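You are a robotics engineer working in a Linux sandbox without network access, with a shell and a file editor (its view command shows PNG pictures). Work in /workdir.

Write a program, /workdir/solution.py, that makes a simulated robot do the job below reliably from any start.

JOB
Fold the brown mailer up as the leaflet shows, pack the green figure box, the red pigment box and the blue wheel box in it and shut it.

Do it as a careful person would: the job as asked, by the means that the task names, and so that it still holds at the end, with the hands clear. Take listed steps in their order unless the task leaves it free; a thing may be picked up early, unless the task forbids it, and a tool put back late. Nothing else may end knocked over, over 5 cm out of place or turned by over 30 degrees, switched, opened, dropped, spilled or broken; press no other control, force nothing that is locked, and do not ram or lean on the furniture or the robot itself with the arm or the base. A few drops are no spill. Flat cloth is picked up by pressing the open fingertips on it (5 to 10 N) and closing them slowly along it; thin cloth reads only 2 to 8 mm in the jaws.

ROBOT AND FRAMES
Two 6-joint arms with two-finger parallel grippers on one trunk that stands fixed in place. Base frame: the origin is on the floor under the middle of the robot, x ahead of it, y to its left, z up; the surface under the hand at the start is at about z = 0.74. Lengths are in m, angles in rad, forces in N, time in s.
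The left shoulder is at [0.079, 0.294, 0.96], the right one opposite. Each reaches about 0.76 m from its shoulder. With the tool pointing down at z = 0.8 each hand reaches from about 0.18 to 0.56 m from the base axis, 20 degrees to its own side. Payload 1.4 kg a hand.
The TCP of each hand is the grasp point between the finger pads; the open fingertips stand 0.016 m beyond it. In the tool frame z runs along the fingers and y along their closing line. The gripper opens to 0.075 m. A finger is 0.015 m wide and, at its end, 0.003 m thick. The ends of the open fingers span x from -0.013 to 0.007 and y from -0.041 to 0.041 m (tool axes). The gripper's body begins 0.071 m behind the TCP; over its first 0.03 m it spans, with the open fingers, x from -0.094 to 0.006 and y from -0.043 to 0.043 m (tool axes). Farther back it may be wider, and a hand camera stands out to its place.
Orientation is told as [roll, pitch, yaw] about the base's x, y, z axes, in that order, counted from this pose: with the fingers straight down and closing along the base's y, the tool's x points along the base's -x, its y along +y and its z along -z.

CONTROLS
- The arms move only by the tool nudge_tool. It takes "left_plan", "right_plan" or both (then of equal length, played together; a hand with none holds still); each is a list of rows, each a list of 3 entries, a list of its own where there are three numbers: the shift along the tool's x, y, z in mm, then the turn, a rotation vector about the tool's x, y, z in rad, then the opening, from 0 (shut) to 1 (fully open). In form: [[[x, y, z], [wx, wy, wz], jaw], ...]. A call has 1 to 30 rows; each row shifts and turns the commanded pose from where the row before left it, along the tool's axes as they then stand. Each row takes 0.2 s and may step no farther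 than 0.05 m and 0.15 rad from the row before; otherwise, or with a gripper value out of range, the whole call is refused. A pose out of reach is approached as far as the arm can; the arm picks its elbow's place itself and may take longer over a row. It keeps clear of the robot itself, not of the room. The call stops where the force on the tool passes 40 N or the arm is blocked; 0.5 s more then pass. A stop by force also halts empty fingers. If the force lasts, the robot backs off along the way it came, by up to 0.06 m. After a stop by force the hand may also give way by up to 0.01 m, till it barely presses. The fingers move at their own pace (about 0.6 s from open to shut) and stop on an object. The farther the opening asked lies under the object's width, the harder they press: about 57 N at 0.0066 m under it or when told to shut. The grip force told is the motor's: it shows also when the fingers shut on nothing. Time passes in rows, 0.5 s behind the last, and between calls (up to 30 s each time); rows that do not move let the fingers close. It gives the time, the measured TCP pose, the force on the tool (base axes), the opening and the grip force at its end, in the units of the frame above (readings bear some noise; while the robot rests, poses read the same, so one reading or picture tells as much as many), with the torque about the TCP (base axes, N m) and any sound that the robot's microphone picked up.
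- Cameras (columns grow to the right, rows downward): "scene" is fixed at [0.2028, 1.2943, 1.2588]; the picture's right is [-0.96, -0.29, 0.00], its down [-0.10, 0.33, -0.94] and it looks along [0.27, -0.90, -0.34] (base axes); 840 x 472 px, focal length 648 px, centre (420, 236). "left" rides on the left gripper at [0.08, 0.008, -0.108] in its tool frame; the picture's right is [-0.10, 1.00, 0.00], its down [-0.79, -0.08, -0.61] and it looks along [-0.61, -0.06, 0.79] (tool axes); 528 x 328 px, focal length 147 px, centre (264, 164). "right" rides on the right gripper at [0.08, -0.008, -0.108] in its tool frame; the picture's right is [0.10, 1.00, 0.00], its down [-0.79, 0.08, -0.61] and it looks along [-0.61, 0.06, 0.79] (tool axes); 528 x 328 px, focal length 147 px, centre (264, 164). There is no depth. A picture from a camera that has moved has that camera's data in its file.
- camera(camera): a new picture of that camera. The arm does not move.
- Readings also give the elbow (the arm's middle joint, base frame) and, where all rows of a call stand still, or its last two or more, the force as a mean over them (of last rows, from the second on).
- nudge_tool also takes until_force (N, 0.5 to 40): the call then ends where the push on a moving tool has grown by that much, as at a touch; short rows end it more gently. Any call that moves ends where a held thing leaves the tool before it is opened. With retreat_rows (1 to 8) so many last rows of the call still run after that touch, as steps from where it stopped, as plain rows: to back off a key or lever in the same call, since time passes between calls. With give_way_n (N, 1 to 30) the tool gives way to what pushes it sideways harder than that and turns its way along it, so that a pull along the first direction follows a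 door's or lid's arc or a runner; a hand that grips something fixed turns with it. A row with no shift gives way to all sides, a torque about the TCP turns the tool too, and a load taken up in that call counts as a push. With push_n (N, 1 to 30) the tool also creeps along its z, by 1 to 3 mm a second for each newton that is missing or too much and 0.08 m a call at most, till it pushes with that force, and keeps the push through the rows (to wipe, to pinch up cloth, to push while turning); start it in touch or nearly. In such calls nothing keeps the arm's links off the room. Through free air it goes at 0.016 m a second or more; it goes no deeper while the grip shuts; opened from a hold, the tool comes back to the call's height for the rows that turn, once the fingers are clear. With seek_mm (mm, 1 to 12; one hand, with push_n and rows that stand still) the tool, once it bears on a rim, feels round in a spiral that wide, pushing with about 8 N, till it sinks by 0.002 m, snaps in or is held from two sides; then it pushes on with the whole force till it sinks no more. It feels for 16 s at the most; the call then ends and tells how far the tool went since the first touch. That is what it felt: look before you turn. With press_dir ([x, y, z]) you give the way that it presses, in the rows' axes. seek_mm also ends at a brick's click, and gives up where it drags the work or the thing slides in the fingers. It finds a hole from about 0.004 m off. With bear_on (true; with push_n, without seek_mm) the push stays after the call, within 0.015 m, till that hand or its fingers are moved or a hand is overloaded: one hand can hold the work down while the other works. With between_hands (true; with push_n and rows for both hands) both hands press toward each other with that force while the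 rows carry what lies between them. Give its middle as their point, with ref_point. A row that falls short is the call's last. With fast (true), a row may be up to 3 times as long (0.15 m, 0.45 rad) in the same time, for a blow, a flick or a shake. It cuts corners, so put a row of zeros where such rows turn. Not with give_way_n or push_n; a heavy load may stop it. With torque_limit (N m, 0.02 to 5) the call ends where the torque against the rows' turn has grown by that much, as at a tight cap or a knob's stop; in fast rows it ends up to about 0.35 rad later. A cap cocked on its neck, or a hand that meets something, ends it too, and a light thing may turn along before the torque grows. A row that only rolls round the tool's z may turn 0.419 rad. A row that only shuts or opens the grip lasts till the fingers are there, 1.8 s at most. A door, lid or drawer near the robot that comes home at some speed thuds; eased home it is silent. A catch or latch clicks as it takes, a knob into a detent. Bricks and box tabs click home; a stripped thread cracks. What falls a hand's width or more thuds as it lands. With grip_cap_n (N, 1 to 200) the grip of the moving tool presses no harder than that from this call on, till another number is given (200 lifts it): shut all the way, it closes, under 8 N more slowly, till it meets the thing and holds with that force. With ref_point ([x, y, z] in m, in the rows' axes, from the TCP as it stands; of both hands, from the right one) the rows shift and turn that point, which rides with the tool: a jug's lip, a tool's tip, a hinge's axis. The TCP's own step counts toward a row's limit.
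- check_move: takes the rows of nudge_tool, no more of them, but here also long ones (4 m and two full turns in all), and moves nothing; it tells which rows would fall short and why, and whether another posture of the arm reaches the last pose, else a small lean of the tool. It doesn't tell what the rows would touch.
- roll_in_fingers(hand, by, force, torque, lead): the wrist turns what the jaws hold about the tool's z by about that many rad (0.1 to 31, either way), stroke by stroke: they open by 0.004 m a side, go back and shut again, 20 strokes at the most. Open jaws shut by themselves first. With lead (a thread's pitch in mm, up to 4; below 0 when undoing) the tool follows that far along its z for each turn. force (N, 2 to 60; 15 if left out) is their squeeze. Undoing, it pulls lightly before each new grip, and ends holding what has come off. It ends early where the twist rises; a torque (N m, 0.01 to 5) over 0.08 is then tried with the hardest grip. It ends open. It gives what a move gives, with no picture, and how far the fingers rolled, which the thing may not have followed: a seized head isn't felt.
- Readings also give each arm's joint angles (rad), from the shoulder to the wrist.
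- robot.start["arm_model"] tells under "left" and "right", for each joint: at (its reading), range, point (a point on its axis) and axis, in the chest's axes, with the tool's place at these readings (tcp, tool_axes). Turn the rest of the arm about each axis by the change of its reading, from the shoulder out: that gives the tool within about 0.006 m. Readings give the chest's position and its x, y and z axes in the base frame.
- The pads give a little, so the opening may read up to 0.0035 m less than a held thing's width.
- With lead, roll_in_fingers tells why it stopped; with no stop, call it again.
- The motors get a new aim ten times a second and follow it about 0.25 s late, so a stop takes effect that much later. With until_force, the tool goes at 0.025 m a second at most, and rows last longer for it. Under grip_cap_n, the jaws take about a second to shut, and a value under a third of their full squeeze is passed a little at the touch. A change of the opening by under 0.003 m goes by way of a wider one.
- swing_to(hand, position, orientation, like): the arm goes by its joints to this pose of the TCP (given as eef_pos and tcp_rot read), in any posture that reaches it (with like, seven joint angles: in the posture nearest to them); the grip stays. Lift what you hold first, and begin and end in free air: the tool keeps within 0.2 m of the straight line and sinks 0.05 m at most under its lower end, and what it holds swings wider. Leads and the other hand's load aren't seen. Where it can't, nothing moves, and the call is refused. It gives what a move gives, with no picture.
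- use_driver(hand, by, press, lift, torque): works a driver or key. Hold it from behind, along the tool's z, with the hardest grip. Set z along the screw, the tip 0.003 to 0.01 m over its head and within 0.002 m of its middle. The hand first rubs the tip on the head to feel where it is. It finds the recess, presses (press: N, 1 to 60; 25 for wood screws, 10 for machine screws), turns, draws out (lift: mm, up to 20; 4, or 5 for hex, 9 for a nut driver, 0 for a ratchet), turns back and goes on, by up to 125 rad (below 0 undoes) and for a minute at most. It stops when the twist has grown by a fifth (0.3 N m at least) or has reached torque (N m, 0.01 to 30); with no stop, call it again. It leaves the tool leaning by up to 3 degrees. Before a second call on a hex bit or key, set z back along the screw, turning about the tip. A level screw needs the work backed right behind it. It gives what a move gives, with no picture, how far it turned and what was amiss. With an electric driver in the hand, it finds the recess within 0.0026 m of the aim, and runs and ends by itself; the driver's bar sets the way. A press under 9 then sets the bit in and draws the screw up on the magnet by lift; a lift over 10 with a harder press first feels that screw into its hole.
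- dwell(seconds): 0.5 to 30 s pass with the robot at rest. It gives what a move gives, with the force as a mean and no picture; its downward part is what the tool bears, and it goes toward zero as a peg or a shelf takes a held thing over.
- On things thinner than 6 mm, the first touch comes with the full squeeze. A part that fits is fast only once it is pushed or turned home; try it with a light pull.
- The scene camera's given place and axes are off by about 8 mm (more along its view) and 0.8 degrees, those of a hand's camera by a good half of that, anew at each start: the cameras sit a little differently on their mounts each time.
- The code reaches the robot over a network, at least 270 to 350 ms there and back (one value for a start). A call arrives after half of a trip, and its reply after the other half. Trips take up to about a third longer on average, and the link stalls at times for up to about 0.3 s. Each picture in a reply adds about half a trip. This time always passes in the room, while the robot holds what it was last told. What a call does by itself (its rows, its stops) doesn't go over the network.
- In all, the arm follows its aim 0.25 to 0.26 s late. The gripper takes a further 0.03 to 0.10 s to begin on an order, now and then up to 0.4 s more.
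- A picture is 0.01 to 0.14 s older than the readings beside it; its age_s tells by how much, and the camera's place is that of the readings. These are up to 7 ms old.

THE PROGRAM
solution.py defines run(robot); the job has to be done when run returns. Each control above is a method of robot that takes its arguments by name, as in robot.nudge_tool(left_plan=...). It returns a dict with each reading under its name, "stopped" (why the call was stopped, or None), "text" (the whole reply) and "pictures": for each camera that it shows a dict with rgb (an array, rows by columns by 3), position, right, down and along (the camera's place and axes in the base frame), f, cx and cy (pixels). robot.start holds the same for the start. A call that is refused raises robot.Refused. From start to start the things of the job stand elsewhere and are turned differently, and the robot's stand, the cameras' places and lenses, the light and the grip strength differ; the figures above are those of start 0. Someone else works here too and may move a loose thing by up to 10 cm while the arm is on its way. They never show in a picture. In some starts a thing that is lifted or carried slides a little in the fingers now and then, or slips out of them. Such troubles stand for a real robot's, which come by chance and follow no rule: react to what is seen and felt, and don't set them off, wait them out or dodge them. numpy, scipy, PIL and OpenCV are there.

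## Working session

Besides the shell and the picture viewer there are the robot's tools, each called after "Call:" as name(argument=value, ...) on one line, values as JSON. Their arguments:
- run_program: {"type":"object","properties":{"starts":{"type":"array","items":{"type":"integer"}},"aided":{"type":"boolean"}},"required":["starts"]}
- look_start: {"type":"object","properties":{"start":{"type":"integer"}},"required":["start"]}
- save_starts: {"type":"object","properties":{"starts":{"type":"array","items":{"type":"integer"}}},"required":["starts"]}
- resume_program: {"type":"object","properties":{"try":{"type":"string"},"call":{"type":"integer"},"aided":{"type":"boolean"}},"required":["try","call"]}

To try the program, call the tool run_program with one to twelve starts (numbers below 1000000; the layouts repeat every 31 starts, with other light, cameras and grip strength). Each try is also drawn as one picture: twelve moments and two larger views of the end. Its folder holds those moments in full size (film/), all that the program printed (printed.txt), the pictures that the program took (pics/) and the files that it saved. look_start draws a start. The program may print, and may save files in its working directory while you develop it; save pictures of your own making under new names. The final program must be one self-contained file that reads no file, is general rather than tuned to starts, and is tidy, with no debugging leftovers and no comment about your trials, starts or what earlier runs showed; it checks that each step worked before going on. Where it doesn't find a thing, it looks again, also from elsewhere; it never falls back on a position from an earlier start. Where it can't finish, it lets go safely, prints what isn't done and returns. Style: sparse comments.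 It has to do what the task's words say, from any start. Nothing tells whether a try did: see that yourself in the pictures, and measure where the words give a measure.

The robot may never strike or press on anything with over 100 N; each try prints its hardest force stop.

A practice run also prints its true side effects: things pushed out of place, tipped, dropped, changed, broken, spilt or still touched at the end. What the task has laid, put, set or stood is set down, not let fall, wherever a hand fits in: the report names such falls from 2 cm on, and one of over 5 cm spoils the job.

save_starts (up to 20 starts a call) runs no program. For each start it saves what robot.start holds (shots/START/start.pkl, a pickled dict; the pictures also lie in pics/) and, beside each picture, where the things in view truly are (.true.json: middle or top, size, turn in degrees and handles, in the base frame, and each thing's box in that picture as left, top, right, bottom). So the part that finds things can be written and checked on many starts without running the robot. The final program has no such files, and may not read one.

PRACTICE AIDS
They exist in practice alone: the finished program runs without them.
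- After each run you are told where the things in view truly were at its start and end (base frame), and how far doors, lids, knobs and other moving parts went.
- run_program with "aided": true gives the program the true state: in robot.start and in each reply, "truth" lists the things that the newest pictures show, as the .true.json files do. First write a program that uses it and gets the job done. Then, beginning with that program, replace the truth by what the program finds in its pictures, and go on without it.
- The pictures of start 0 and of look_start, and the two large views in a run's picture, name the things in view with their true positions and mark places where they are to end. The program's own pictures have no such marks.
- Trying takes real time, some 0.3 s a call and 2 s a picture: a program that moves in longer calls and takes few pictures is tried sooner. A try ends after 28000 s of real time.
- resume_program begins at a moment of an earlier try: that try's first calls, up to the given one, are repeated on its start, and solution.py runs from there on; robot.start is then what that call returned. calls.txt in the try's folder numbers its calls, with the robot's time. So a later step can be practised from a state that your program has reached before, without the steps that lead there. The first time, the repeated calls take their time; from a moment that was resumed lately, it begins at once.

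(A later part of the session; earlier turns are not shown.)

```bash
cd /workdir && diff bak/src_083/shut.py src/shut.py
```

```text
29c29
<     close_on(cell, "right", pinch(mailer, "right", "lid", 68, 241, -25, -1), 60)
---
>     close_on(cell, "right", "lid", pinch(mailer, "right", "lid", 68, 241, -25, -1), 60)
38c38
<     close_on(cell, hand, pose)
---
>     close_on(cell, hand, "tuck flap", pose)
44,47c44,54
<     stroke = wing_stroke(look_at_lid(cell, hand, {wing: (-20, 110)}), hand)
<     cell.travel(hand, stroke[0], cell.mailer)
<     cell.move({hand: stroke + [stroke[-1].raised(0), stroke[-2].backed(70)]}, step=10)
<     cell.mailer = cell.mailer.folded({wing: 92})
---
>     mailer = look_at_lid(cell, hand, {wing: (-20, 110)})
>     for enough in (85, 83, 80):
>         stroke = wing_stroke(mailer, hand)
>         cell.travel(hand, stroke[0], mailer)
>         cell.move({hand: stroke + [stroke[-1].raised(0), stroke[-2].backed(70)]}, step=10)
>         check_hold(cell, OTHER[hand])
>         cell.mailer = mailer.folded({wing: 90})
>         mailer = look_at_lid(cell, hand, {wing: (0, 100)})
>         if mailer.angles[wing] > enough:
>             return
>     raise Trouble(f"the {wing} does not stay folded")
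58c65,70
< def on_tuck(mailer, lid, tuck, gap=4):
---
> def astride(mailer, tip, pitch, jaw):
>     return within_reach("right", Pose(tip, mailer.axes @ rot("x", pitch) @ rot("y", 33) @ DOWN @ rot("z", 180), jaw / 75))
> 
> 
> def on_tuck(mailer, lid, tuck, pitch, jaw, gap=3):
>     """The open right hand astride the lid's front edge, its nearer finger on the tuck flap."""
60c72
<     return within_reach("right", Pose(tip, attitude(mailer, "right", 32, np.interp(lid + tuck, (70, 120, 170), (25, 35, 52)))))
---
>     return astride(mailer, tip, pitch, jaw).by_finger(-mailer.axes[:, 1])
63c75,76
< def on_lid(mailer, hand, lid, along, push=0.0, gap=4):
---
> def on_lid(mailer, lid, pitch, jaw, push):
>     """The open right hand with its farther finger on the lid."""
65c78
<     return within_reach(hand, Pose(state.on("lid", 0, 134 + along, -gap), attitude(mailer, hand, 32, 12), force=state.frame("lid")[1][:, 2] * push))
---
>     return astride(mailer, state.on("lid", 0, 220, -2), pitch, jaw).by_finger(mailer.axes[:, 1]).but(force=state.frame("lid")[1][:, 2] * push)
76,77c89,90
<     """One fingertip on the tuck flap draws the lid down and steers the flap in; the other keeps the tray from sliding."""
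<     mailer = look_at_lid(cell, "right", {"lid": (-20, 60), "tuck flap": (30, 90)})
---
>     """The right hand draws the lid down by the tuck flap and steers the flap in; the left keeps the tray from sliding."""
>     mailer = look_at_lid(cell, "right", {"lid": (-20, 70), "tuck flap": (30, 90)})
79,84c92,99
<     cell.travel("right", on_tuck(mailer, lid, tuck, gap=30), mailer)
<     cell.move({"right": [on_tuck(mailer, *stage).pressing(1.5) for stage in np.linspace((lid, tuck), (45, 68), 5)]}, step=8)
<     cell.mailer = mailer.folded({"lid": 45, "tuck flap": 66})
<     cell.travel("left", on_lid(mailer, "left", 48, 22, gap=35), cell.mailer)
<     cell.move({"left": [on_lid(mailer, "left", 48, 20), on_lid(mailer, "left", 50, 20, 5)]}, step=8)
<     stages = ((44, 82), (44, 96), (44, 107), (46, 108), (50, 108), (55, 108), (60, 107), (65, 104), (68, 101), (68, 100))
---
>     cell.travel("right", on_tuck(mailer, lid, tuck, 16, 60, gap=30), mailer)
>     lowered = max(lid, 45)
>     cell.move({"right": [on_tuck(mailer, *stage, 16, 60).pressing(1.5) for stage in np.linspace((lid, tuck), (lowered, 70), 5)]}, step=8)
>     cell.mailer = mailer.folded({"lid": lowered, "tuck flap": 66})
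>     cell.travel("left", behind_lid(mailer, lowered, gap=16).backed(35), cell.mailer)
>     cell.move({"left": [behind_lid(mailer, 48), behind_lid(mailer, 50, 5)]}, step=8)
>     stages = ((44, 82, 16, 60), (44, 95, 16, 60), (44, 105, 16, 60), (47, 107, 16, 60), (51, 107, 17, 57), (56, 107, 20, 53),
>               (61, 106, 25, 48), (65, 104, 29, 46), (68, 102, 31, 46))
86,88c101,103
<     cell.move({"right": [on_tuck(mailer, 67, 94).pressing(1), on_tuck(mailer, 58, 90, gap=12)], "left": on_lid(mailer, "left", 68, 20, 6)}, step=10)
<     cell.move({"right": [on_lid(mailer, "right", 60, 135, gap=20)] + [on_lid(mailer, "right", lid, 92, push) for lid, push in ((60, 0), (75, 2), (90, 5), (90, 10), (90, 10))]}, step=8)
<     lift_off(cell, "left", 40)
---
>     cell.move({"right": [on_lid(mailer, *stage) for stage in ((69, 27, 62, 2), (73, 14, 70, 3), (82, 6, 70, 4), (90, 2, 70, 5))]}, step=6)
>     release(cell, "left", 60, 0.0)
>     cell.move({"right": [on_lid(mailer, 90, 2, 70, 9)] * 2})
90a106,128
>     rest(cell, ["left"])
>     if look_at_lid(cell, "right", {"lid": (20, 95)}).angles["lid"] < 83:
>         raise Trouble("the lid did not stay shut")
>     rest(cell)
> 
> 
> def fold_lid_flaps(cell):
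>     hold_lid(cell)
>     if cell.mailer.angles["left lid wing"] < 85:
>         fold_wing(cell, "left")
>     hold_tuck(cell, "left")
>     release(cell, "right")
>     if cell.mailer.angles["right lid wing"] < 85:
>         fold_wing(cell, "right")
>     rest(cell, ["right"])
>     bend_tuck(cell, "left")
>     rest(cell, ["left"])
> 
> 
> def behind_lid(mailer, lid, push=0.0, gap=4):
>     """The left fingertip on the lid next to its crease."""
>     state = mailer.folded({"lid": lid})
>     return within_reach("left", Pose(state.on("lid", 0, 154, -gap), attitude(mailer, "left", 48, -3), force=mailer.axes @ vec(0, -0.7, -0.7) * push))
```

```bash
cd /workdir && cat src/kin.py src/card.py src/body.py src/rig.py
```

```text
import re
from contextlib import suppress
from functools import partial
from typing import NamedTuple

import cv2
import numpy as np
from scipy.linalg import block_diag
from scipy.spatial.distance import cdist
from scipy.spatial.transform import Rotation as Rot

HANDS = ("left", "right")
SIDE = {"left": 1.0, "right": -1.0}
DOWN = np.diag([-1.0, 1.0, -1.0])
TCP_OFFSET = np.array([0.044, 0.0, 0.1663])
JOINT_RANGE = np.array([[-2.583, 3.019], [-1.536, 2.059], [0.035, 3.054],
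                        [-1.536, 1.536], [0.035, 3.107], [-2.059, 2.059]])


def vec(*a):
    return np.array(a, float)


def unit(v):
    return np.asarray(v, float) / np.linalg.norm(v)


def cos_sin(degrees):
    return np.cos(np.radians(degrees)), np.sin(np.radians(degrees))


def turn(vector):
    return cv2.Rodrigues(vector)[0]


def turn_between(a, b):
    return Rot.from_matrix(a.T @ b).as_rotvec()


def rot(axis, degrees):
    c, s = cos_sin(degrees)
    if axis == "x":
        return np.array([[1, 0, 0], [0, c, -s], [0, s, c]])
    if axis == "y":
        return np.array([[c, 0, s], [0, 1, 0], [-s, 0, c]])
    return np.array([[c, -s, 0], [s, c, 0], [0, 0, 1]])


def inverse_kinematics(hand, p, R):
    """Joint angles for a TCP pose, and the smallest distance to a joint limit (below 0: out of reach)."""
    s = SIDE[hand]
    w = p - R @ TCP_OFFSET - vec(0.06, 0.3 * s, 0.96)
    yaw = np.arctan2(w[1], w[0])
    M = rot("z", -np.degrees(yaw)) @ R
    a = np.arctan2(M[0, 2], M[2, 2]) % (2 * np.pi)
    b = -np.arcsin(np.clip(M[1, 2], -1, 1))
    c = np.arctan2(M[1, 0], M[1, 1])
    r, z = np.hypot(w[0], w[1]) - 0.02 - 0.074 * np.sin(a), w[2] - 0.074 * np.cos(a)
    upper, fore = 0.264, 0.2523
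    cos_bend = (r * r + z * z - upper ** 2 - fore ** 2) / (2 * upper * fore)
    bend = np.arccos(np.clip(cos_bend, -1, 1))
    q2 = np.arctan2(r, z) - np.arctan2(fore * np.sin(bend), upper + fore * np.cos(bend))
    q3 = bend + 0.2403
    q = vec(-s * yaw, q2, q3, a - q2 - q3, np.pi / 2 - s * b, -s * c)
    margin = min((q - JOINT_RANGE[:, 0]).min(), (JOINT_RANGE[:, 1] - q).min(), (1 - cos_bend) * 2)
    return q, margin


def forward_kinematics(hand, q):
    """TCP position and rotation, with a point on each joint's axis and the axes."""
    s = SIDE[hand]
    d = np.degrees(q)
    Z = rot("z", -s * d[0])
    points = [vec(0.06, 0.3 * s, 0.96)]
    points.append(points[0] + Z[:, 0] * 0.02)
    for length, pitch in ((0.264, d[1]), (0.2523, d[1] + d[2] - np.degrees(0.2403)), (0.074, d[1:4].sum())):
        A = Z @ rot("y", pitch)
        points.append(points[-1] + A[:, 2] * length)
    R = A @ rot("x", s * (90 - d[4])) @ rot("z", -s * d[5])
    axes = [vec(0, 0, -s), Z[:, 1], Z[:, 1], Z[:, 1], -s * A[:, 0], -s * R[:, 2]]
    return points[-1] + R @ TCP_OFFSET, R, np.array(points + points[-1:]), np.array(axes)


def mirrored(points):
    return points + [(-u, v) for u, v in reversed(points)]


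def blank_panels():
    """name: (parent, a point on the crease, direction away from it, outline); flat, in mm, u right, v to the lid."""
    panels = {
        "base": (None, (0, 0), (0, 1), mirrored([(103.2, -61.5), (103.2, 61.5)])),
        "front wall": ("base", (0, -61.5), (0, -1), mirrored([(99.8, -134.3), (99.8, -61.5)])),
        "back wall": ("base", (0, 61.5), (0, 1), mirrored([(99.8, 61.5), (99.8, 134.3)])),
        "lid": ("back wall", (0, 134.3), (0, 1), mirrored([(92.5, 134.3), (92.5, 254.1)])),
        "tuck flap": ("lid", (0, 254.1), (0, 1), mirrored([(87, 254.1), (87, 302), (82, 315), (69, 320.6)])),
    }
    ear = [(0, 3), (52, 3), (57, 7), (57, 54), (31, 67.5), (0, 70)]
    wing = [(0, 2), (15, 5), (32, 15), (50, 34), (64, 53), (64, 89), (0, 113)]
    for side in HANDS:
        s = -SIDE[side]
        for name, parent, crease, outline in (
                ("front ear", "front wall", 99.8, [(a, -61.5 - b) for a, b in reversed(ear)]),
                ("back ear", "back wall", 99.8, [(a, 61.5 + b) for a, b in ear]),
                ("lid wing", "lid", 92.5, [(a, 134.3 + b) for a, b in wing]),
                ("outer wall", "base", 103.2, [(0, -62), (73, -62), (73, 62), (0, 62)]),
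                ("wall top", side + " outer wall", 176.2, [(0, -58), (6.8, -58), (6.8, 58), (0, 58)]),
                ("inner wall", side + " wall top", 183.0, [(0, -58), (70.6, -55), (70.6, 55), (0, 58)])):
            points = [(s * (crease + a), b) for a, b in outline]
            panels[f"{side} {name}"] = (parent, (s * crease, 0), (s, 0), points[::int(s)])
    return panels


def half_planes(outline):
    corners = np.array(outline, float)
    edges = np.roll(corners, -1, 0) - corners
    normals = edges[:, ::-1] * (1, -1) / np.linalg.norm(edges, axis=1)[:, None]
    return normals, (normals * corners).sum(1)


def beyond(panel, flat):
    """How far flat points (mm) lie outside a panel's outline."""
    normals, limits = BOUNDS[panel]
    return (flat @ normals.T - limits).max(-1)


TABLE = 0.74
PANELS = blank_panels()
BOUNDS = [half_planes(panel[3]) for panel in PANELS.values()]
CREASE_POINT = np.array([(*panel[1], 0) for panel in PANELS.values()]) / 1000
CREASE_AXIS = np.array([(dv, -du, 0) for _, _, (du, dv), _ in PANELS.values()], float)


class Mailer:
    """Where the mailer's base lies and how far each crease is folded (degrees)."""

    def __init__(self, origin, axes, angles=()):
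        self.origin, self.axes, self.angles = origin, axes, {**dict.fromkeys(PANELS, 0.0), **dict(angles)}

    @classmethod
    def at(cls, x, y, yaw, angles=()):
        return cls(vec(x, y, TABLE), rot("z", yaw), angles)

    @property
    def place(self):
        return vec(*self.origin[:2], np.degrees(np.arctan2(self.axes[1, 0], self.axes[0, 0])))

    def folded(self, angles):
        return Mailer(self.origin, self.axes, {**self.angles, **angles})

    def tilted(self, axis, degrees, about):
        axes = self.axes @ rot(axis, degrees)
        return Mailer(self.point(*about) - axes @ vec(*about) / 1000, axes, self.angles)

    def point(self, u, v, z):
        return self.origin + self.axes @ vec(u, v, z) / 1000

    def frames(self):
        """Offsets and rotations that carry the flat blank's points onto the middle of each panel's card."""
        found = {"base": (self.point(0, 0, 1.5), self.axes)}
        for name, (parent, (u, v), (du, dv), _) in list(PANELS.items())[1:]:
            p, R = found[name] = found[parent]
            angle = self.angles[name]
            if angle:
                turned = R @ (rot("x", dv * angle) if dv else rot("y", -du * angle))
                found[name] = p + (R - turned) @ vec(u, v, 0) / 1000, turned
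        return tuple(np.array(part) for part in zip(*found.values()))

    def frame(self, panel):
        return tuple(part[list(PANELS).index(panel)] for part in self.frames())

    def on(self, panel, u, v, above=0.0):
        p, R = self.frame(panel)
        return p + R @ vec(u, v, above) / 1000


TIP, PALM_EDGE, CAMERA_MOUNT = vec(0, 0, 0.016), vec(0.006, 0, -0.082), vec(0.06, 0, -0.136)
NONE = np.zeros(3)
TRUNK_FRONT, RIGHT_BOUND = 0.145, -0.41


class Pose(NamedTuple):
    """Fingertip position, tool axes, opening, and the force and moment that the hand is to exert."""
    tip: np.ndarray
    R: np.ndarray
    jaw: float = 0.0
    force: np.ndarray = NONE
    moment: np.ndarray = NONE

    @classmethod
    def of(cls, hand, q, jaw):
        p, R, _, _ = forward_kinematics(hand, q)
        return cls(p + R @ TIP, R, jaw)

    def joints(self, hand):
        return inverse_kinematics(hand, self.tip - self.R @ TIP, self.R)[0]

    def margin(self, hand):
        return inverse_kinematics(hand, self.tip - self.R @ TIP, self.R)[1]

    def but(self, **changes):
        return self._replace(**changes)

    def raised(self, mm):
        return Pose(self.tip + vec(0, 0, mm / 1000), self.R, self.jaw)

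    def backed(self, mm):
        return Pose(self.tip - self.R[:, 2] * mm / 1000, self.R, self.jaw)

    def pressing(self, push, at=NONE):
        """Bears down with the point at (tool axes, from the tip)."""
        return self.but(force=vec(0, 0, -push), moment=np.cross(self.R @ at, (0, 0, -push)))

    def by_finger(self, side):
        """Puts the tip of the finger that lies toward this side where the point between the tips was."""
        return self.but(tip=self.tip - self.R[:, 1] * np.sign(self.R[:, 1] @ side) * 0.0375 * self.jaw)

    def toward(self, other, share):
        blend = Pose(*(a + (b - a) * share for a, b in zip(self, other)))
        return blend.but(R=self.R @ turn(turn_between(self.R, other.R) * share))


def loft(*sections):
    """Points on the skin of a body given in mm by sections (z, x from, x to, y from, y to) in tool axes."""
    rings = []
    for a, b in zip(sections, sections[1:]):
        for z, x0, x1, y0, y1 in np.linspace(a, b, abs(b[0] - a[0]) // 10 + 2):
            xs, ys = (np.linspace(lo, hi, int((hi - lo) / 16) + 2) for lo, hi in ((x0, x1), (y0, y1)))
            rings += [(x, y, z) for x in xs for y in ys if x in (x0, x1) or y in (y0, y1)]
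    return np.array(rings) / 1000


FINGER = [loft((0, -5, 6, 0, 2), (-25, -27, 6, 0, 7.5), (-54, -56, 6, 0, 19)),
          loft((-54, -56, 6, 0, 19), (-66, -92, 6, 0, 23), (-75, -92, 6, 0, 23))]
PALM = loft((-75, -94, 6, -43, 43), (-100, -94, 6, -43, 43))
CAMERA = [loft((-135, -15, 80, -10, 10), (-148, -15, 80, -10, 10)),
          loft((-114, 82, 92, -19, 19), (-133, 68, 106, -19, 19), (-155, 82, 100, -19, 19))]


def arm_parts(hand, pose):
    """The arm as convex parts: points and the radius round them. The camera's two parts come last."""
    _, _, joints, axes = forward_kinematics(hand, pose.joints(hand))
    fingers = [(part + (0, 0.0375 * pose.jaw, 0)) * (1, s, 1) for part in FINGER for s in (1, -1)]
    links = [(joints[4], joints[4] + pose.R[:, 2] * 0.06, 0.031), (joints[3], joints[4], 0.036),
             (joints[4], joints[4] + SIDE[hand] * axes[4] * 0.065, 0.036), (joints[2], joints[3], 0.042)]
    return ([(np.linspace(a, b, 7), radius) for a, b, radius in links]
            + [(pose.tip + part @ pose.R.T, 0.0) for part in fingers + [PALM] + CAMERA])


def arm_points(hand, pose):
    parts = arm_parts(hand, pose)
    return np.vstack([points for points, _ in parts]), np.concatenate([[radius] * len(points) for points, radius in parts])


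def clearances(hand, pose, mailer, other=None):
    """Distances in mm from the arm to table, room wall, trunk, every raised panel and the other arm."""
    points, radii = arm_points(hand, pose)
    found = {"table": (points[:, 2] - radii).min() - TABLE, "room": (points[:, 1] - radii).min() - RIGHT_BOUND + 0.015,
             "trunk": (np.maximum(points[:, 0] - TRUNK_FRONT, points[:, 2] - 0.92) - radii).min() + 0.01}
    for i, (name, p, R) in enumerate(zip(PANELS, *mailer.frames())):
        if abs(R[2, 2]) < 0.997 or p[2] > TABLE + 0.015:
            local = (points - p) @ R
            found[name] = (np.hypot(np.maximum(beyond(i, local[:, :2] * 1000), 0) / 1000, local[:, 2]) - radii).min()
    if other is not None:
        found["other arm"] = (cdist(points[::2], other[0][::2]) - radii[::2, None] - other[1][::2]).min() - 0.02
    return {name: distance * 1000 for name, distance in found.items()}


STIFFNESS = vec(80, 80, 80, 13, 13, 13)
PLAY = vec(0.003, 0.012, 0.007, 0.006, 0.006, 0.0045)
FLEX = vec(0, 0.0007, 0.0018, 0.006, 0, 0)
OTHER = {"left": "right", "right": "left"}
REST = {hand: Pose(vec(0.36, 0.04 + 0.26 * SIDE[hand], 0.98), rot("z", -35 * SIDE[hand]) @ DOWN) for hand in HANDS}


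class Trouble(Exception):
    """A step did not go as planned."""


def weight_torques(hand, q):
    p, R, joints, axes = forward_kinematics(hand, q)
    masses = [(1.3, (joints[1] + joints[2]) / 2, 2), (1.0, (joints[2] + joints[3]) / 2, 3),
              (0.45, joints[4] + SIDE[hand] * axes[4] * 0.05, 4), (0.4, joints[4], 5),
              (0.6, joints[4] + R[:, 2] * 0.075, 6), (0.08, p + R @ vec(0.06, 0, -0.11), 6)]
    return sum(-9.8 * mass * np.cross(axes, at - joints)[:, 2] * (np.arange(6) < count) for mass, at, count in masses)


class Arm:
    """One arm's aim, its last command and the offsets of its joints."""

    def __init__(self, hand):
        self.hand, self.offsets, self.play, self.torques = hand, np.zeros(6), np.zeros(6), np.zeros(6)
        self.q = self.gap = self.felt = self.aim = self.command = self.anchored = None

    def read(self, reply):
        R = Rot.from_euler("xyz", reply[self.hand + "_tcp_rot"]).as_matrix() @ DOWN
        self.q = inverse_kinematics(self.hand, vec(*reply[self.hand + "_eef_pos"]), R)[0]
        self.gap, self.felt = reply[self.hand + "_finger_gap"], vec(*reply[self.hand + "_wrist_force"])

    def skew(self, q):
        """True joint angles less the readings."""
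        return self.offsets + FLEX * (weight_torques(self.hand, q) - self.torques)

    @property
    def pose(self):
        return Pose.of(self.hand, self.q + self.skew(self.q), min(self.gap / 0.075, 1.0))

    def recalibrate(self, offsets):
        self.aim = Pose.of(self.hand, self.aim.joints(self.hand) + offsets - self.offsets, self.aim.jaw)
        self.offsets = offsets

    def relax(self):
        self.torques, self.play = np.zeros(6), np.zeros(6)
        self.aim = self.pose.but(jaw=self.aim.jaw) if self.aim else self.pose
        self.command, self.anchored = forward_kinematics(self.hand, self.q)[:2], False

    def row_to(self, pose):
        """The row that takes the soft joints to this pose and lets them exert its load."""
        q = pose.joints(self.hand)
        _, _, joints, axes = forward_kinematics(self.hand, q)
        self.torques = np.cross(axes, pose.tip - joints) @ pose.force + axes @ pose.moment
        self.play = np.clip(self.play + 2 * (q - self.aim.joints(self.hand)), -PLAY, PLAY)
        (p, R), self.aim = self.command, pose
        self.command = forward_kinematics(self.hand, q - self.skew(q) + self.play + self.torques / STIFFNESS)[:2]
        return [((self.command[0] - p) @ R * 1000).tolist(), turn_between(R, self.command[1]).tolist(), float(np.clip(pose.jaw, 0, 1))]


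def rows_between(a, b, step):
    load = np.linalg.norm(b.force - a.force) / 60 + np.linalg.norm(b.moment - a.moment) / 13
    return int(max(np.linalg.norm(b.tip - a.tip) * 1000 / step, (np.linalg.norm(turn_between(a.R, b.R)) + 2 * load) / 0.115)) + 1


class Rig:
    """Both arms, moved in true coordinates."""

    def __init__(self, robot):
        self.robot, self.arms, self.clicks = robot, {hand: Arm(hand) for hand in HANDS}, 0
        self.read(robot.start)
        for arm in self.arms.values():
            arm.relax()

    def read(self, reply):
        self.clicks += str(reply.get("heard")).count("click")
        for arm in self.arms.values():
            arm.read(reply)

    def anchor(self, hand):
        """Gives the present command as an absolute one, since rows are only relative. Needs free air."""
        p, R = self.arms[hand].command
        self.read(self.robot.swing_to(hand=hand, position=p.tolist(), orientation=Rot.from_matrix(R @ DOWN).as_euler("xyz").tolist()))
        self.arms[hand].anchored = True

    def move(self, goals, step=30, **options):
        """Takes each named hand through its poses, in step with the other, by at most step mm a row."""
        goals = {hand: poses if isinstance(poses, list) else [poses] for hand, poses in goals.items()}
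        paths = {hand: [self.arms[hand].aim] for hand in goals}
        for i in range(max(map(len, goals.values()))):
            legs = {hand: (paths[hand][-1], poses[min(i, len(poses) - 1)]) for hand, poses in goals.items()}
            count = max(rows_between(a, b, step) for a, b in legs.values())
            for hand, (a, b) in legs.items():
                paths[hand] += [a.toward(b, (k + 1) / count) for k in range(count)]
        for hand, path in paths.items():
            if min(pose.margin(hand) for pose in path[1:]) < min(0.03, path[0].margin(hand) - 0.01):
                raise Trouble(f"a pose is out of the {hand} arm's reach")
        for i in range(1, max(map(len, paths.values())), 30):
            plans = {hand + "_plan": [self.arms[hand].row_to(pose) for pose in path[i:i + 30]] for hand, path in paths.items()}
            reply = self.robot.nudge_tool(**plans, **options)
            self.read(reply)
            if reply["stopped"] or "out of reach" in reply["text"]:
                aims = {hand: arm.aim for hand, arm in self.arms.items()}
                for arm in self.arms.values():
                    arm.relax()
                # Card that gives way between the jaws stops a call too; the callers check their holds themselves.
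                loose = re.search(r"row (\d+).*left the tool", str(reply["stopped"]))
                if loose:
                    return self.move({**aims, **{hand: path[i + int(loose[1]):] or path[-1:] for hand, path in paths.items()}}, step)
                raise Trouble(reply["stopped"] or "an arm fell short")

    def travel(self, hand, goal, mailer):
        """Goes to the goal by the roomiest of a few ways round the mailer and the other arm."""
        start, other = self.arms[hand].aim.raised(0), arm_points(OTHER[hand], self.arms[OTHER[hand]].aim)

        def room(pose):
            found = clearances(hand, pose, mailer, other)
            return {**found, "table": found["table"] - 18, "trunk": 4 * (found["trunk"] - 24)}

        def spare(pose):
            """Room beyond what is asked, which is less near an end of the way that is tight itself."""
            if pose.margin(hand) < 0.04:
                return -1000
            return min(gap - min(20, *(gaps[name] - 2 + 200 * (name in PANELS) * np.linalg.norm(pose.tip - tip) for tip, gaps in ends))
                       for name, gap in room(pose).items())

        def by_joints(stops):
            path = []
            for a, b in zip(stops, stops[1:]):
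                qa, qb = a.joints(hand), b.joints(hand)
                shares = np.linspace(0, 1, int(max(rows_between(a, b, 24), np.abs(qb - qa).max() / 0.1) * 1.1) + 2)[1:]
                path += [Pose.of(hand, qa + (qb - qa) * k, a.jaw + (b.jaw - a.jaw) * k) for k in shares]
            return path

        ends, best = [(pose.tip, room(pose)) for pose in (start, goal)], (-np.inf, [goal])
        for stops in ([], [start.backed(40), goal.backed(40)], [start.raised(50), goal.raised(50)],
                      [start.backed(60), goal.raised(60)], [start.raised(60), goal.backed(60)],
                      [start.raised(110), goal.raised(110)], [start.backed(90), goal.backed(90)],
                      [start.backed(70), REST[hand], goal.backed(70)], [start.raised(90), REST[hand], goal.raised(90)]):
            if best[0] < 0 and all(pose.margin(hand) > 0.04 for pose in stops + [goal]):
                path = by_joints([start] + stops + [goal])
                best = max(best, (min(map(spare, path)), path), key=lambda way: way[0])
        self.move({hand: best[1]}, step=42)
        if not self.arms[hand].anchored:
            self.anchor(hand)
```

```bash
cd /workdir && cat src/track.py src/steps.py src/dev.py x
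```

```text
ARM_SPREAD = np.repeat([0.012, 0.03, 0.004, 0.007], 3)
CAMERA_SLOTS = {"left": slice(0, 12), "right": slice(12, 24), "scene": slice(24, 30)}
MAILER_SLOTS, CREASE_SLOTS = slice(30, 36), slice(36, 36 + len(PANELS))
VIEW_SLACK = np.repeat([0.001, 0.003], 3)


def moved_by(crease):
    return [crease] + [name for child, panel in PANELS.items() if panel[0] == crease for name in moved_by(child)]


MOVED = np.array([[name in moved_by(crease) and crease != "base" for crease in PANELS] for name in PANELS])


class Cell(Rig):
    """The arms, the cameras' errors and the mailer, estimated together from the card's edges in the pictures."""

    def __init__(self, robot):
        super().__init__(robot)
        self.mailer, self.errors, self.support = None, np.zeros(30), 0.0
        self.locked, self.holds, self.packed = set(), {}, []
        self.covariance = np.diag(np.r_[ARM_SPREAD, ARM_SPREAD, [0.01] * 3, [0.015] * 3, [1] * 6] ** 2)

    def picture(self, name):
        view = View(name, self.robot.camera(camera=name)["pictures"][name])
        if name in HANDS:
            arm = self.arms[name]
            view.mount(arm.q, arm.skew(arm.q) - arm.offsets)
        view.correct(self.errors[CAMERA_SLOTS[name]])
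        for hand, arm in self.arms.items():
            view.hide_arm(hand, arm.pose)
        view.balance()
        return view

    def expect(self, mailer, mm=5, degrees=3, tilt=0.01):
        """Takes this as the mailer's state, give or take so much."""
        self.mailer = mailer
        self.covariance[MAILER_SLOTS], self.covariance[:, MAILER_SLOTS] = 0, 0
        spread = np.r_[vec(mm, mm, tilt * 2) / 1000, np.radians([tilt, tilt, degrees])]
        self.covariance[MAILER_SLOTS, MAILER_SLOTS] = np.diag(spread ** 2)

    def fit(self, views, reaches, give=0.01, learn=False):
        """Refines the mailer's pose and its creases (by about give degrees), and with learn the cameras' errors too."""
        start = self.mailer
        spread = np.r_[np.radians([0.01 if name in self.locked else give for name in PANELS]), np.tile(VIEW_SLACK, len(views))]
        prior = block_diag(np.linalg.inv(self.covariance), np.diag(spread ** -2))
        slack = [slice(CREASE_SLOTS.stop + 6 * i, CREASE_SLOTS.stop + 6 * i + 6) for i in range(len(views))]
        x, frames = np.zeros(len(prior)), start.frames()
        for view in views:
            view.correct(self.errors[CAMERA_SLOTS[view.name]])
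        for reach in reaches:
            matches = [match_edges(view, frames, reach) for view in views]
            for _ in range(3):
                normal, slope, good = prior.copy(), prior @ x, []
                pivots = carry(frames, np.arange(len(PANELS)), CREASE_POINT)
                hinges = np.einsum("nij,nj->ni", frames[1], CREASE_AXIS)
                for view, own, (panels, flat, pixels, out, weight) in zip(views, slack, matches):
                    points = carry(frames, panels, flat)
                    miss, pull = ((view.project(points) - pixels) * out).sum(1), view.gradient(points, out)
                    J = np.zeros((len(points), len(x)))
                    J[:, own] = -np.hstack([pull, np.cross(points - view.p, pull)])
                    J[:, CAMERA_SLOTS[view.name]] = J[:, own] @ view.sensitivity
                    J[:, MAILER_SLOTS] = np.hstack([pull, np.cross(points - self.mailer.origin, pull)])
                    J[:, CREASE_SLOTS] = (np.cross(points, pull) @ hinges.T + pull @ np.cross(pivots, hinges).T) * MOVED[panels]
                    good += list((weight > 0) & (np.abs(miss) < 1.5))
                    weight = weight / (1 + (4 * miss / reach) ** 2) * (3 / reach) ** 2
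                    normal += J.T @ (J * weight[:, None])
                    slope += J.T @ (weight * miss)
                x = x - np.linalg.solve(normal, slope)
                angles = {name: start.angles[name] + np.degrees(d) for name, d in zip(PANELS, x[CREASE_SLOTS])}
                self.mailer = Mailer(start.origin + x[30:33], turn(x[33:36]) @ start.axes, angles)
                frames = self.mailer.frames()
                for view, own in zip(views, slack):
                    view.correct((self.errors + x[:30])[CAMERA_SLOTS[view.name]], x[own])
        self.support = sum(good) / (len(good) + 10)
        if learn and self.support > 0.6:
            self.errors, self.covariance = self.errors + x[:30], np.linalg.inv(normal)[:36, :36]
            for hand, arm in self.arms.items():
                arm.recalibrate(self.errors[CAMERA_SLOTS[hand]][:6])
        elif learn:
            self.mailer = start
        return self.support

    def scan(self, views, crease, low, high):
        options = [self.mailer.folded({crease: angle}) for angle in np.arange(low, high + 1, 3)]
        self.mailer = max(options, key=lambda mailer: agreement(views, mailer) - 0.01 * abs(mailer.angles[crease] - self.mailer.angles[crease]))

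    def search(self, views, creases):
        """Finds the mailer again by its outline, after it has been moved or has sprung open."""
        best = self.mailer
        for scale in (4, 4, 2, 2, 1, 1):
            for way in vec((0.004, 0, 0), (0, 0.004, 0), (0, 0, 1.5)) * scale:
                best = max((Mailer.at(*(best.place + way * k), best.angles) for k in range(-5, 6)), key=partial(coverage, views))
            for crease, span in creases.items():
                angles = np.clip(best.angles[crease] + 2 * scale * vec(0, -1, 1, -2, 2, -4, 4), *span)
                best = max((best.folded({crease: angle}) for angle in angles), key=partial(coverage, views))
        return best

    def observe(self, cameras, creases=(), mm=5, degrees=3, tilt=0.01, options=()):
        """Measures the mailer anew, from the best of the options; creases gives the ranges of those that may have moved far."""
        views, expected = [self.picture(name) for name in cameras], self.mailer

        def refine(guess, spread):
            self.expect(guess, spread, degrees, tilt)
            self.fit(views, (20, 12, 8, 5) if spread > 8 else (8, 5), give=3)
            for crease in list(creases) * min(len(creases), 2):
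                self.scan(views, crease, *creases[crease])
            support = self.fit(views, (5, 3, 3), give=5)
            return agreement(views, self.mailer), support, self.mailer

        fits = [refine(option, mm) for option in options or [expected]]
        if max(support for _, support, _ in fits) < 0.7:
            self.mailer = expected
            fits.append(refine(self.search(views, dict(creases)), 5))
        _, self.support, self.mailer = max(fits, key=lambda fit: fit[0])
        if self.support < 0.45:
            self.mailer = expected
            raise Trouble("the mailer does not look as expected")
        return self.mailer


STEPS = (("find the mailer", survey), ("move the boxes aside", clear_boxes), ("slide the mailer into reach", place_blank),
         ("fold the back wall up", fold_back_wall), ("fold the front wall up", fold_front_wall),
         ("fold and lock the right side", build_right_side), ("fold and lock the left side", build_left_side),
         ("pack the boxes", pack_boxes), ("fold the lid's wings and tuck flap", fold_lid_flaps), ("shut the lid", shut_lid))
CREASE_SPANS = {"back wall": (0, 95), "front wall": (0, 88), "lid": (-55, 92), "tuck flap": (-15, 100), "outer wall": (0, 90),
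                "inner wall": (0, 100), "wall top": (0, 90), "front ear": (-30, 110), "back ear": (-30, 110), "lid wing": (0, 100)}
ATTEMPTS = 4


def let_go(cell):
    """Frees both hands, a holding one last, and brings them to rest."""
    for hand in sorted(HANDS, key=lambda hand: hand in cell.holds):
        arm = cell.arms[hand]
        for action in (lambda: release(cell, hand, 60, min(1.0, arm.pose.jaw + 0.4) if arm.gap > 0.001 else 0.0), lambda: rest(cell, [hand])):
            with suppress(Trouble, cell.robot.Refused):
                action()
    cell.holds.clear()


def take_stock(cell):
    """Measures the mailer's place and every crease that can still move."""
    rest(cell)
    cell.mailer = Mailer.at(*cell.mailer.place, cell.mailer.angles)
    spans = {name: span for name in PANELS for kind, span in CREASE_SPANS.items() if name.endswith(kind) and name not in cell.locked}
    cell.observe(["scene", "left", "right"], {name: span for name, span in spans.items() if name in CREASE_SPANS}, mm=15, degrees=8)
    for hand in HANDS:
        look_at_lid(cell, hand, {name: span for name, span in spans.items() if name.startswith(hand)})
        rest(cell, [hand])


def attempt(cell, step):
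    for count in range(ATTEMPTS):
        try:
            if count and step not in (survey, clear_boxes, place_blank):
                take_stock(cell)
            step(cell)
            return True
        except (Trouble, cell.robot.Refused) as trouble:
            report(trouble)
            let_go(cell)
    return False


def report(trouble):
    print("Trouble:", trouble)


def run(robot):
    cell = Cell(robot)
    for number, (_, step) in enumerate(STEPS):
        if not attempt(cell, step):
            print("Not done: " + "; ".join(task for task, _ in STEPS[number:]))
            return
    print("The mailer is folded, packed and shut.")


import pickle, sys, time, traceback, base64
def fm(a,n=0): return ','.join(f'{x:.{n}f}' for x in a)
def short(n): return ''.join(w[0] for w in n.split())
class Spy:
    def __init__(s,robot):
        s.robot=robot;s.start=robot.start;s.Refused=robot.Refused;s.n=RESUME[0] if RESUME else 0;s.T={};s.at=dict.fromkeys(PANELS,-9);s.out=open('log.txt','w');s.marks={};s.views=[];s.calls=[];s.note(s.start);s.dry='hq' in robot.__dict__;s.cell=None;s.last={};s.quiet=0
    def note(s,r):
        s.seen=[]
        for t in r.get('truth') or []: n=t['name'].replace('brown mailer ','');s.T[n]=t;s.at[n]=s.n;s.seen.append(n)
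        s.t=r.get('t',getattr(s,'t',0))
    def say(s,*a): print(*a,file=s.out,flush=True)
    def truth(s):
        if s.dry: b=s.robot.d.body('brown mailer');R=b.xmat.reshape(3,3).copy();return Mailer(b.xpos-R[:,2]*.0014,R,{n:t['now'] for n,t in s.T.items() if 'now' in t})
        m=s.T.get('brown mailer');return m and Mailer.at(*m['centre'][:2],m['yaw'],{n:t['now'] for n,t in s.T.items() if 'now' in t})
    def changes(s):
        m=s.T.get('brown mailer');o=[]
        if not m: return ''
        now={short(n):vec(t['now']) for n,t in s.T.items() if 'now' in t};now['M']=vec(*vec(*m['centre'][:2])*1000,m['yaw'],m['tilt'])
        now.update({n[:3].upper():vec(*vec(*t['centre'])*1000,t['yaw'],t.get('tilt',0)) for n,t in s.T.items() if n in BOXES})
            if np.abs(v-s.last.get(k,0)).max()>1.9: s.last[k]=v;o.append(k+':'+fm(v))
        return ' '.join(o)
    def __getattr__(s,k):
        def call(**kw):
            r=getattr(s.robot,k)(**kw);s.n+=1;s.note(r)
            if k!='camera':
                s.calls.append((s.n,{k:v for k,v in r.items() if k!='pictures'},{h:tuple(a.aim) for h,a in s.cell.arms.items()}))
                for l in r['text'].split('\n'):
                    if not l.startswith(('t:','left_','right_','chest','left joints','right joints','stops so far')) and 'as was asked' not in l: s.say(' TXT',l[:200])
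            return r
        return call
def say(*a): spy.say(*a)
def mark(name):
    c=spy.cell;M=c.mailer
    st=dict(cell={k:v for k,v in c.__dict__.items() if k not in('robot','arms','mailer')},M=M and (M.origin,M.axes,M.angles),arms={h:{**a.__dict__,'aim':tuple(a.aim)} for h,a in c.arms.items()},T=spy.T)
    spy.marks[name]=(spy.n,pickle.dumps(st));say('==',name,spy.n,f't{spy.t}')
    if spy.dry: pickle.dump((spy.robot.state(),spy.marks[name]),open(name+'.mark','wb'))
def digest(tag):
    T=spy.truth() or spy.cell.mailer
    if T: now={short(n):a for n,a in T.angles.items()};say('##',tag,fm(T.place*[1e3,1e3,1]),*[f'{k}:{a:.0f}' for k,a in now.items() if abs(a-spy.seen_angles.get(k,0))>3]);spy.seen_angles=now
def chain(c,first=0,last=99,tries=4):
    globals()['ATTEMPTS']=tries
    for i,(_,s) in list(enumerate(STEPS))[first:last]:
        ok=attempt(c,s);digest(i)
        if not ok: return say('## FAILED')
        mark(str(i+1))
def report(e):
    say('TROUBLE',spy.n,str(e)[:90],*[f.name for f in traceback.extract_tb(e.__traceback__) if f.name not in('move','wrapped')][2:]);digest('t')
def marked(name):
    f=globals()[name]
    def wrapped(c,*a,**k):
        tag=name+''.join(x[0] for x in a if isinstance(x,str))
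        while tag in spy.marks: tag+='+'
        mark(tag);return f(c,*a,**k)
    globals()[name]=wrapped
for _n in 'hold_back fold_ear raise_side hook_front roll_side take_stock hold_tuck bend_tuck'.split(): marked(_n)
Spy.seen_angles={}
def where():
    f=sys._getframe(2)
    while f.f_code.co_name in('travel','rest','move'): f=f.f_back
    return f.f_code.co_name[:12]
_move=Rig.move
def move(c,goals,*a,**k):
    tr=sys._getframe(1).f_code.co_name=='travel'
    if SPLIT and not tr and where() in SPLIT and any(isinstance(g,list) for g in goals.values()):
        G={h:g if isinstance(g,list) else [g] for h,g in goals.items()}
        for i in range(max(map(len,G.values()))): move(c,{h:g[min(i,len(g)-1)] for h,g in G.items()},*a,**k)
        return
    try: _move(c,goals,*a,**k)
    finally:
        ch=spy.changes();M=c.mailer
        if M and (ch or not tr and not spy.quiet):
            say(where(),*[f"{h[0].upper()}{fm((a.pose.tip-M.origin)@M.axes*1000)} e{fm((a.pose.tip-a.aim.tip)@M.axes*1000)} F{fm(a.felt@M.axes)}"+(f" g{a.gap*1000:.2g}" if a.gap>.0003 else '') for h,a in c.arms.items() if h in goals],ch)
Rig.move=move
_picture=Cell.picture
def picture(c,name):
    if spy.dry: spy.camera(camera=name);return None
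    v=_picture(c,name);M=c.mailer
    spy.views.append(dict(locked=set(c.locked),n=spy.n,fn=where(),T=dict(spy.T),seen=spy.seen,errors=c.errors,cov=c.covariance.copy(),M=M and (M.origin,M.axes,M.angles),v={**{k:x for k,x in v.__dict__.items() if k not in('log','hidden')}},arms={h:tuple(a.pose) for h,a in c.arms.items()}));return v
Cell.picture=picture
def dry_patches():
    G=globals()
    def fit(c,*a,**k): c.mailer=spy.truth();c.support=1;return 1
    Cell.fit=fit;Cell.scan=lambda *a,**k:None;G['find_blank']=lambda v:spy.truth();G['find_box']=lambda v,n,floor=0:vec(*spy.T[n]['centre'][:2],spy.T[n]['yaw'])
def check(c):
    T=spy.truth()
    if T and not spy.dry: say(' est-true',fm((c.mailer.place-T.place)*[1e3,1e3,1],1),*[f'{short(n)}{c.mailer.angles.get(n,0)-a:+.0f}' for n,a in T.angles.items() if abs(c.mailer.angles.get(n,0)-a)>5 and spy.at[n]>spy.n-3],f's{c.support:.2f}')
_observe=Cell.observe;CHEAT=0
def observe(c,cams,*a,**k):
    _observe(c,cams,*a,**k);check(c)
    if not spy.dry: spy.views[-1]['obs']=(len(cams),a,{n:[m.__dict__ for m in x] if n=='options' else x for n,x in k.items()},where())
    if CHEAT and spy.truth(): c.mailer=c.mailer.folded({n:x for n,x in spy.truth().angles.items() if abs(x-c.mailer.angles.get(n,0))>8 and spy.at[n]>spy.n-len(cams)})
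    return c.mailer
Cell.observe=observe
job=globals().get('run')
def run(robot):
    global spy
    spy=Spy(robot);c=spy.cell=Cell(spy)
    if spy.dry: dry_patches()
    st=getattr(robot,'botstate',None) if spy.dry else RESUME and base64.b64decode(RESUME[1])
    if st:
        st=pickle.loads(st);c.mailer=st['M'] and Mailer(*st['M']);spy.T={**st['T'],**spy.T};c.__dict__.update(st['cell'])
        for h,a in st['arms'].items(): c.arms[h].__dict__.update({**a,'aim':Pose(*a['aim'])})
    elif spy.dry: c.mailer=spy.truth()
    say('start',spy.changes())
    try: main(c)
    except (Trouble,robot.Refused) as e: say('TROUBLE',str(e)[:150],[f.name+':'+str(f.lineno) for f in traceback.extract_tb(e.__traceback__)][1:-2])
    except Exception: say(repr(sys.exc_info()[1]),[f.name+':'+str(f.lineno) for f in traceback.extract_tb(sys.exc_info()[2])][1:])
    mark('end');pickle.dump(spy.marks,open('marks.pkl','wb'))
    if not spy.dry: pickle.dump(spy.views,open('views.pkl','wb'));pickle.dump(spy.calls,open('calls.pkl','wb'))
#!/usr/bin/env python
"""./x 'body of main(c)' [-r RUN:mark] [-s fn,fn] [-d dry args...]"""
import sys,os,glob,pickle,base64
a=sys.argv[1:];dry=a[a.index('-d')+1:] if '-d' in a else None;a=a[:a.index('-d')] if dry is not None else a;R=None
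if '-r' in a:
    run,m=a[a.index('-r')+1].split(':');d=glob.glob(f'runs/{run}*')[0];n,st=pickle.load(open(d+'/marks.pkl','rb'))[m];R=(n,base64.b64encode(st));print('resume',d[5:],n)
S=[s[:12] for s in a[a.index('-s')+1].split(',')] if '-s' in a else []
src=''.join(open(f'src/{f}.py').read() for f in open('parts').read().split()+['dev'])
open('solution.py','w').write(src+f'RESUME={R}\nSPLIT={S}\ndef main(c):\n    '+a[0].replace('\n','\n    ')+'\n')
if dry is not None: os.execvp('python',['python','dry.py']+dry)
```

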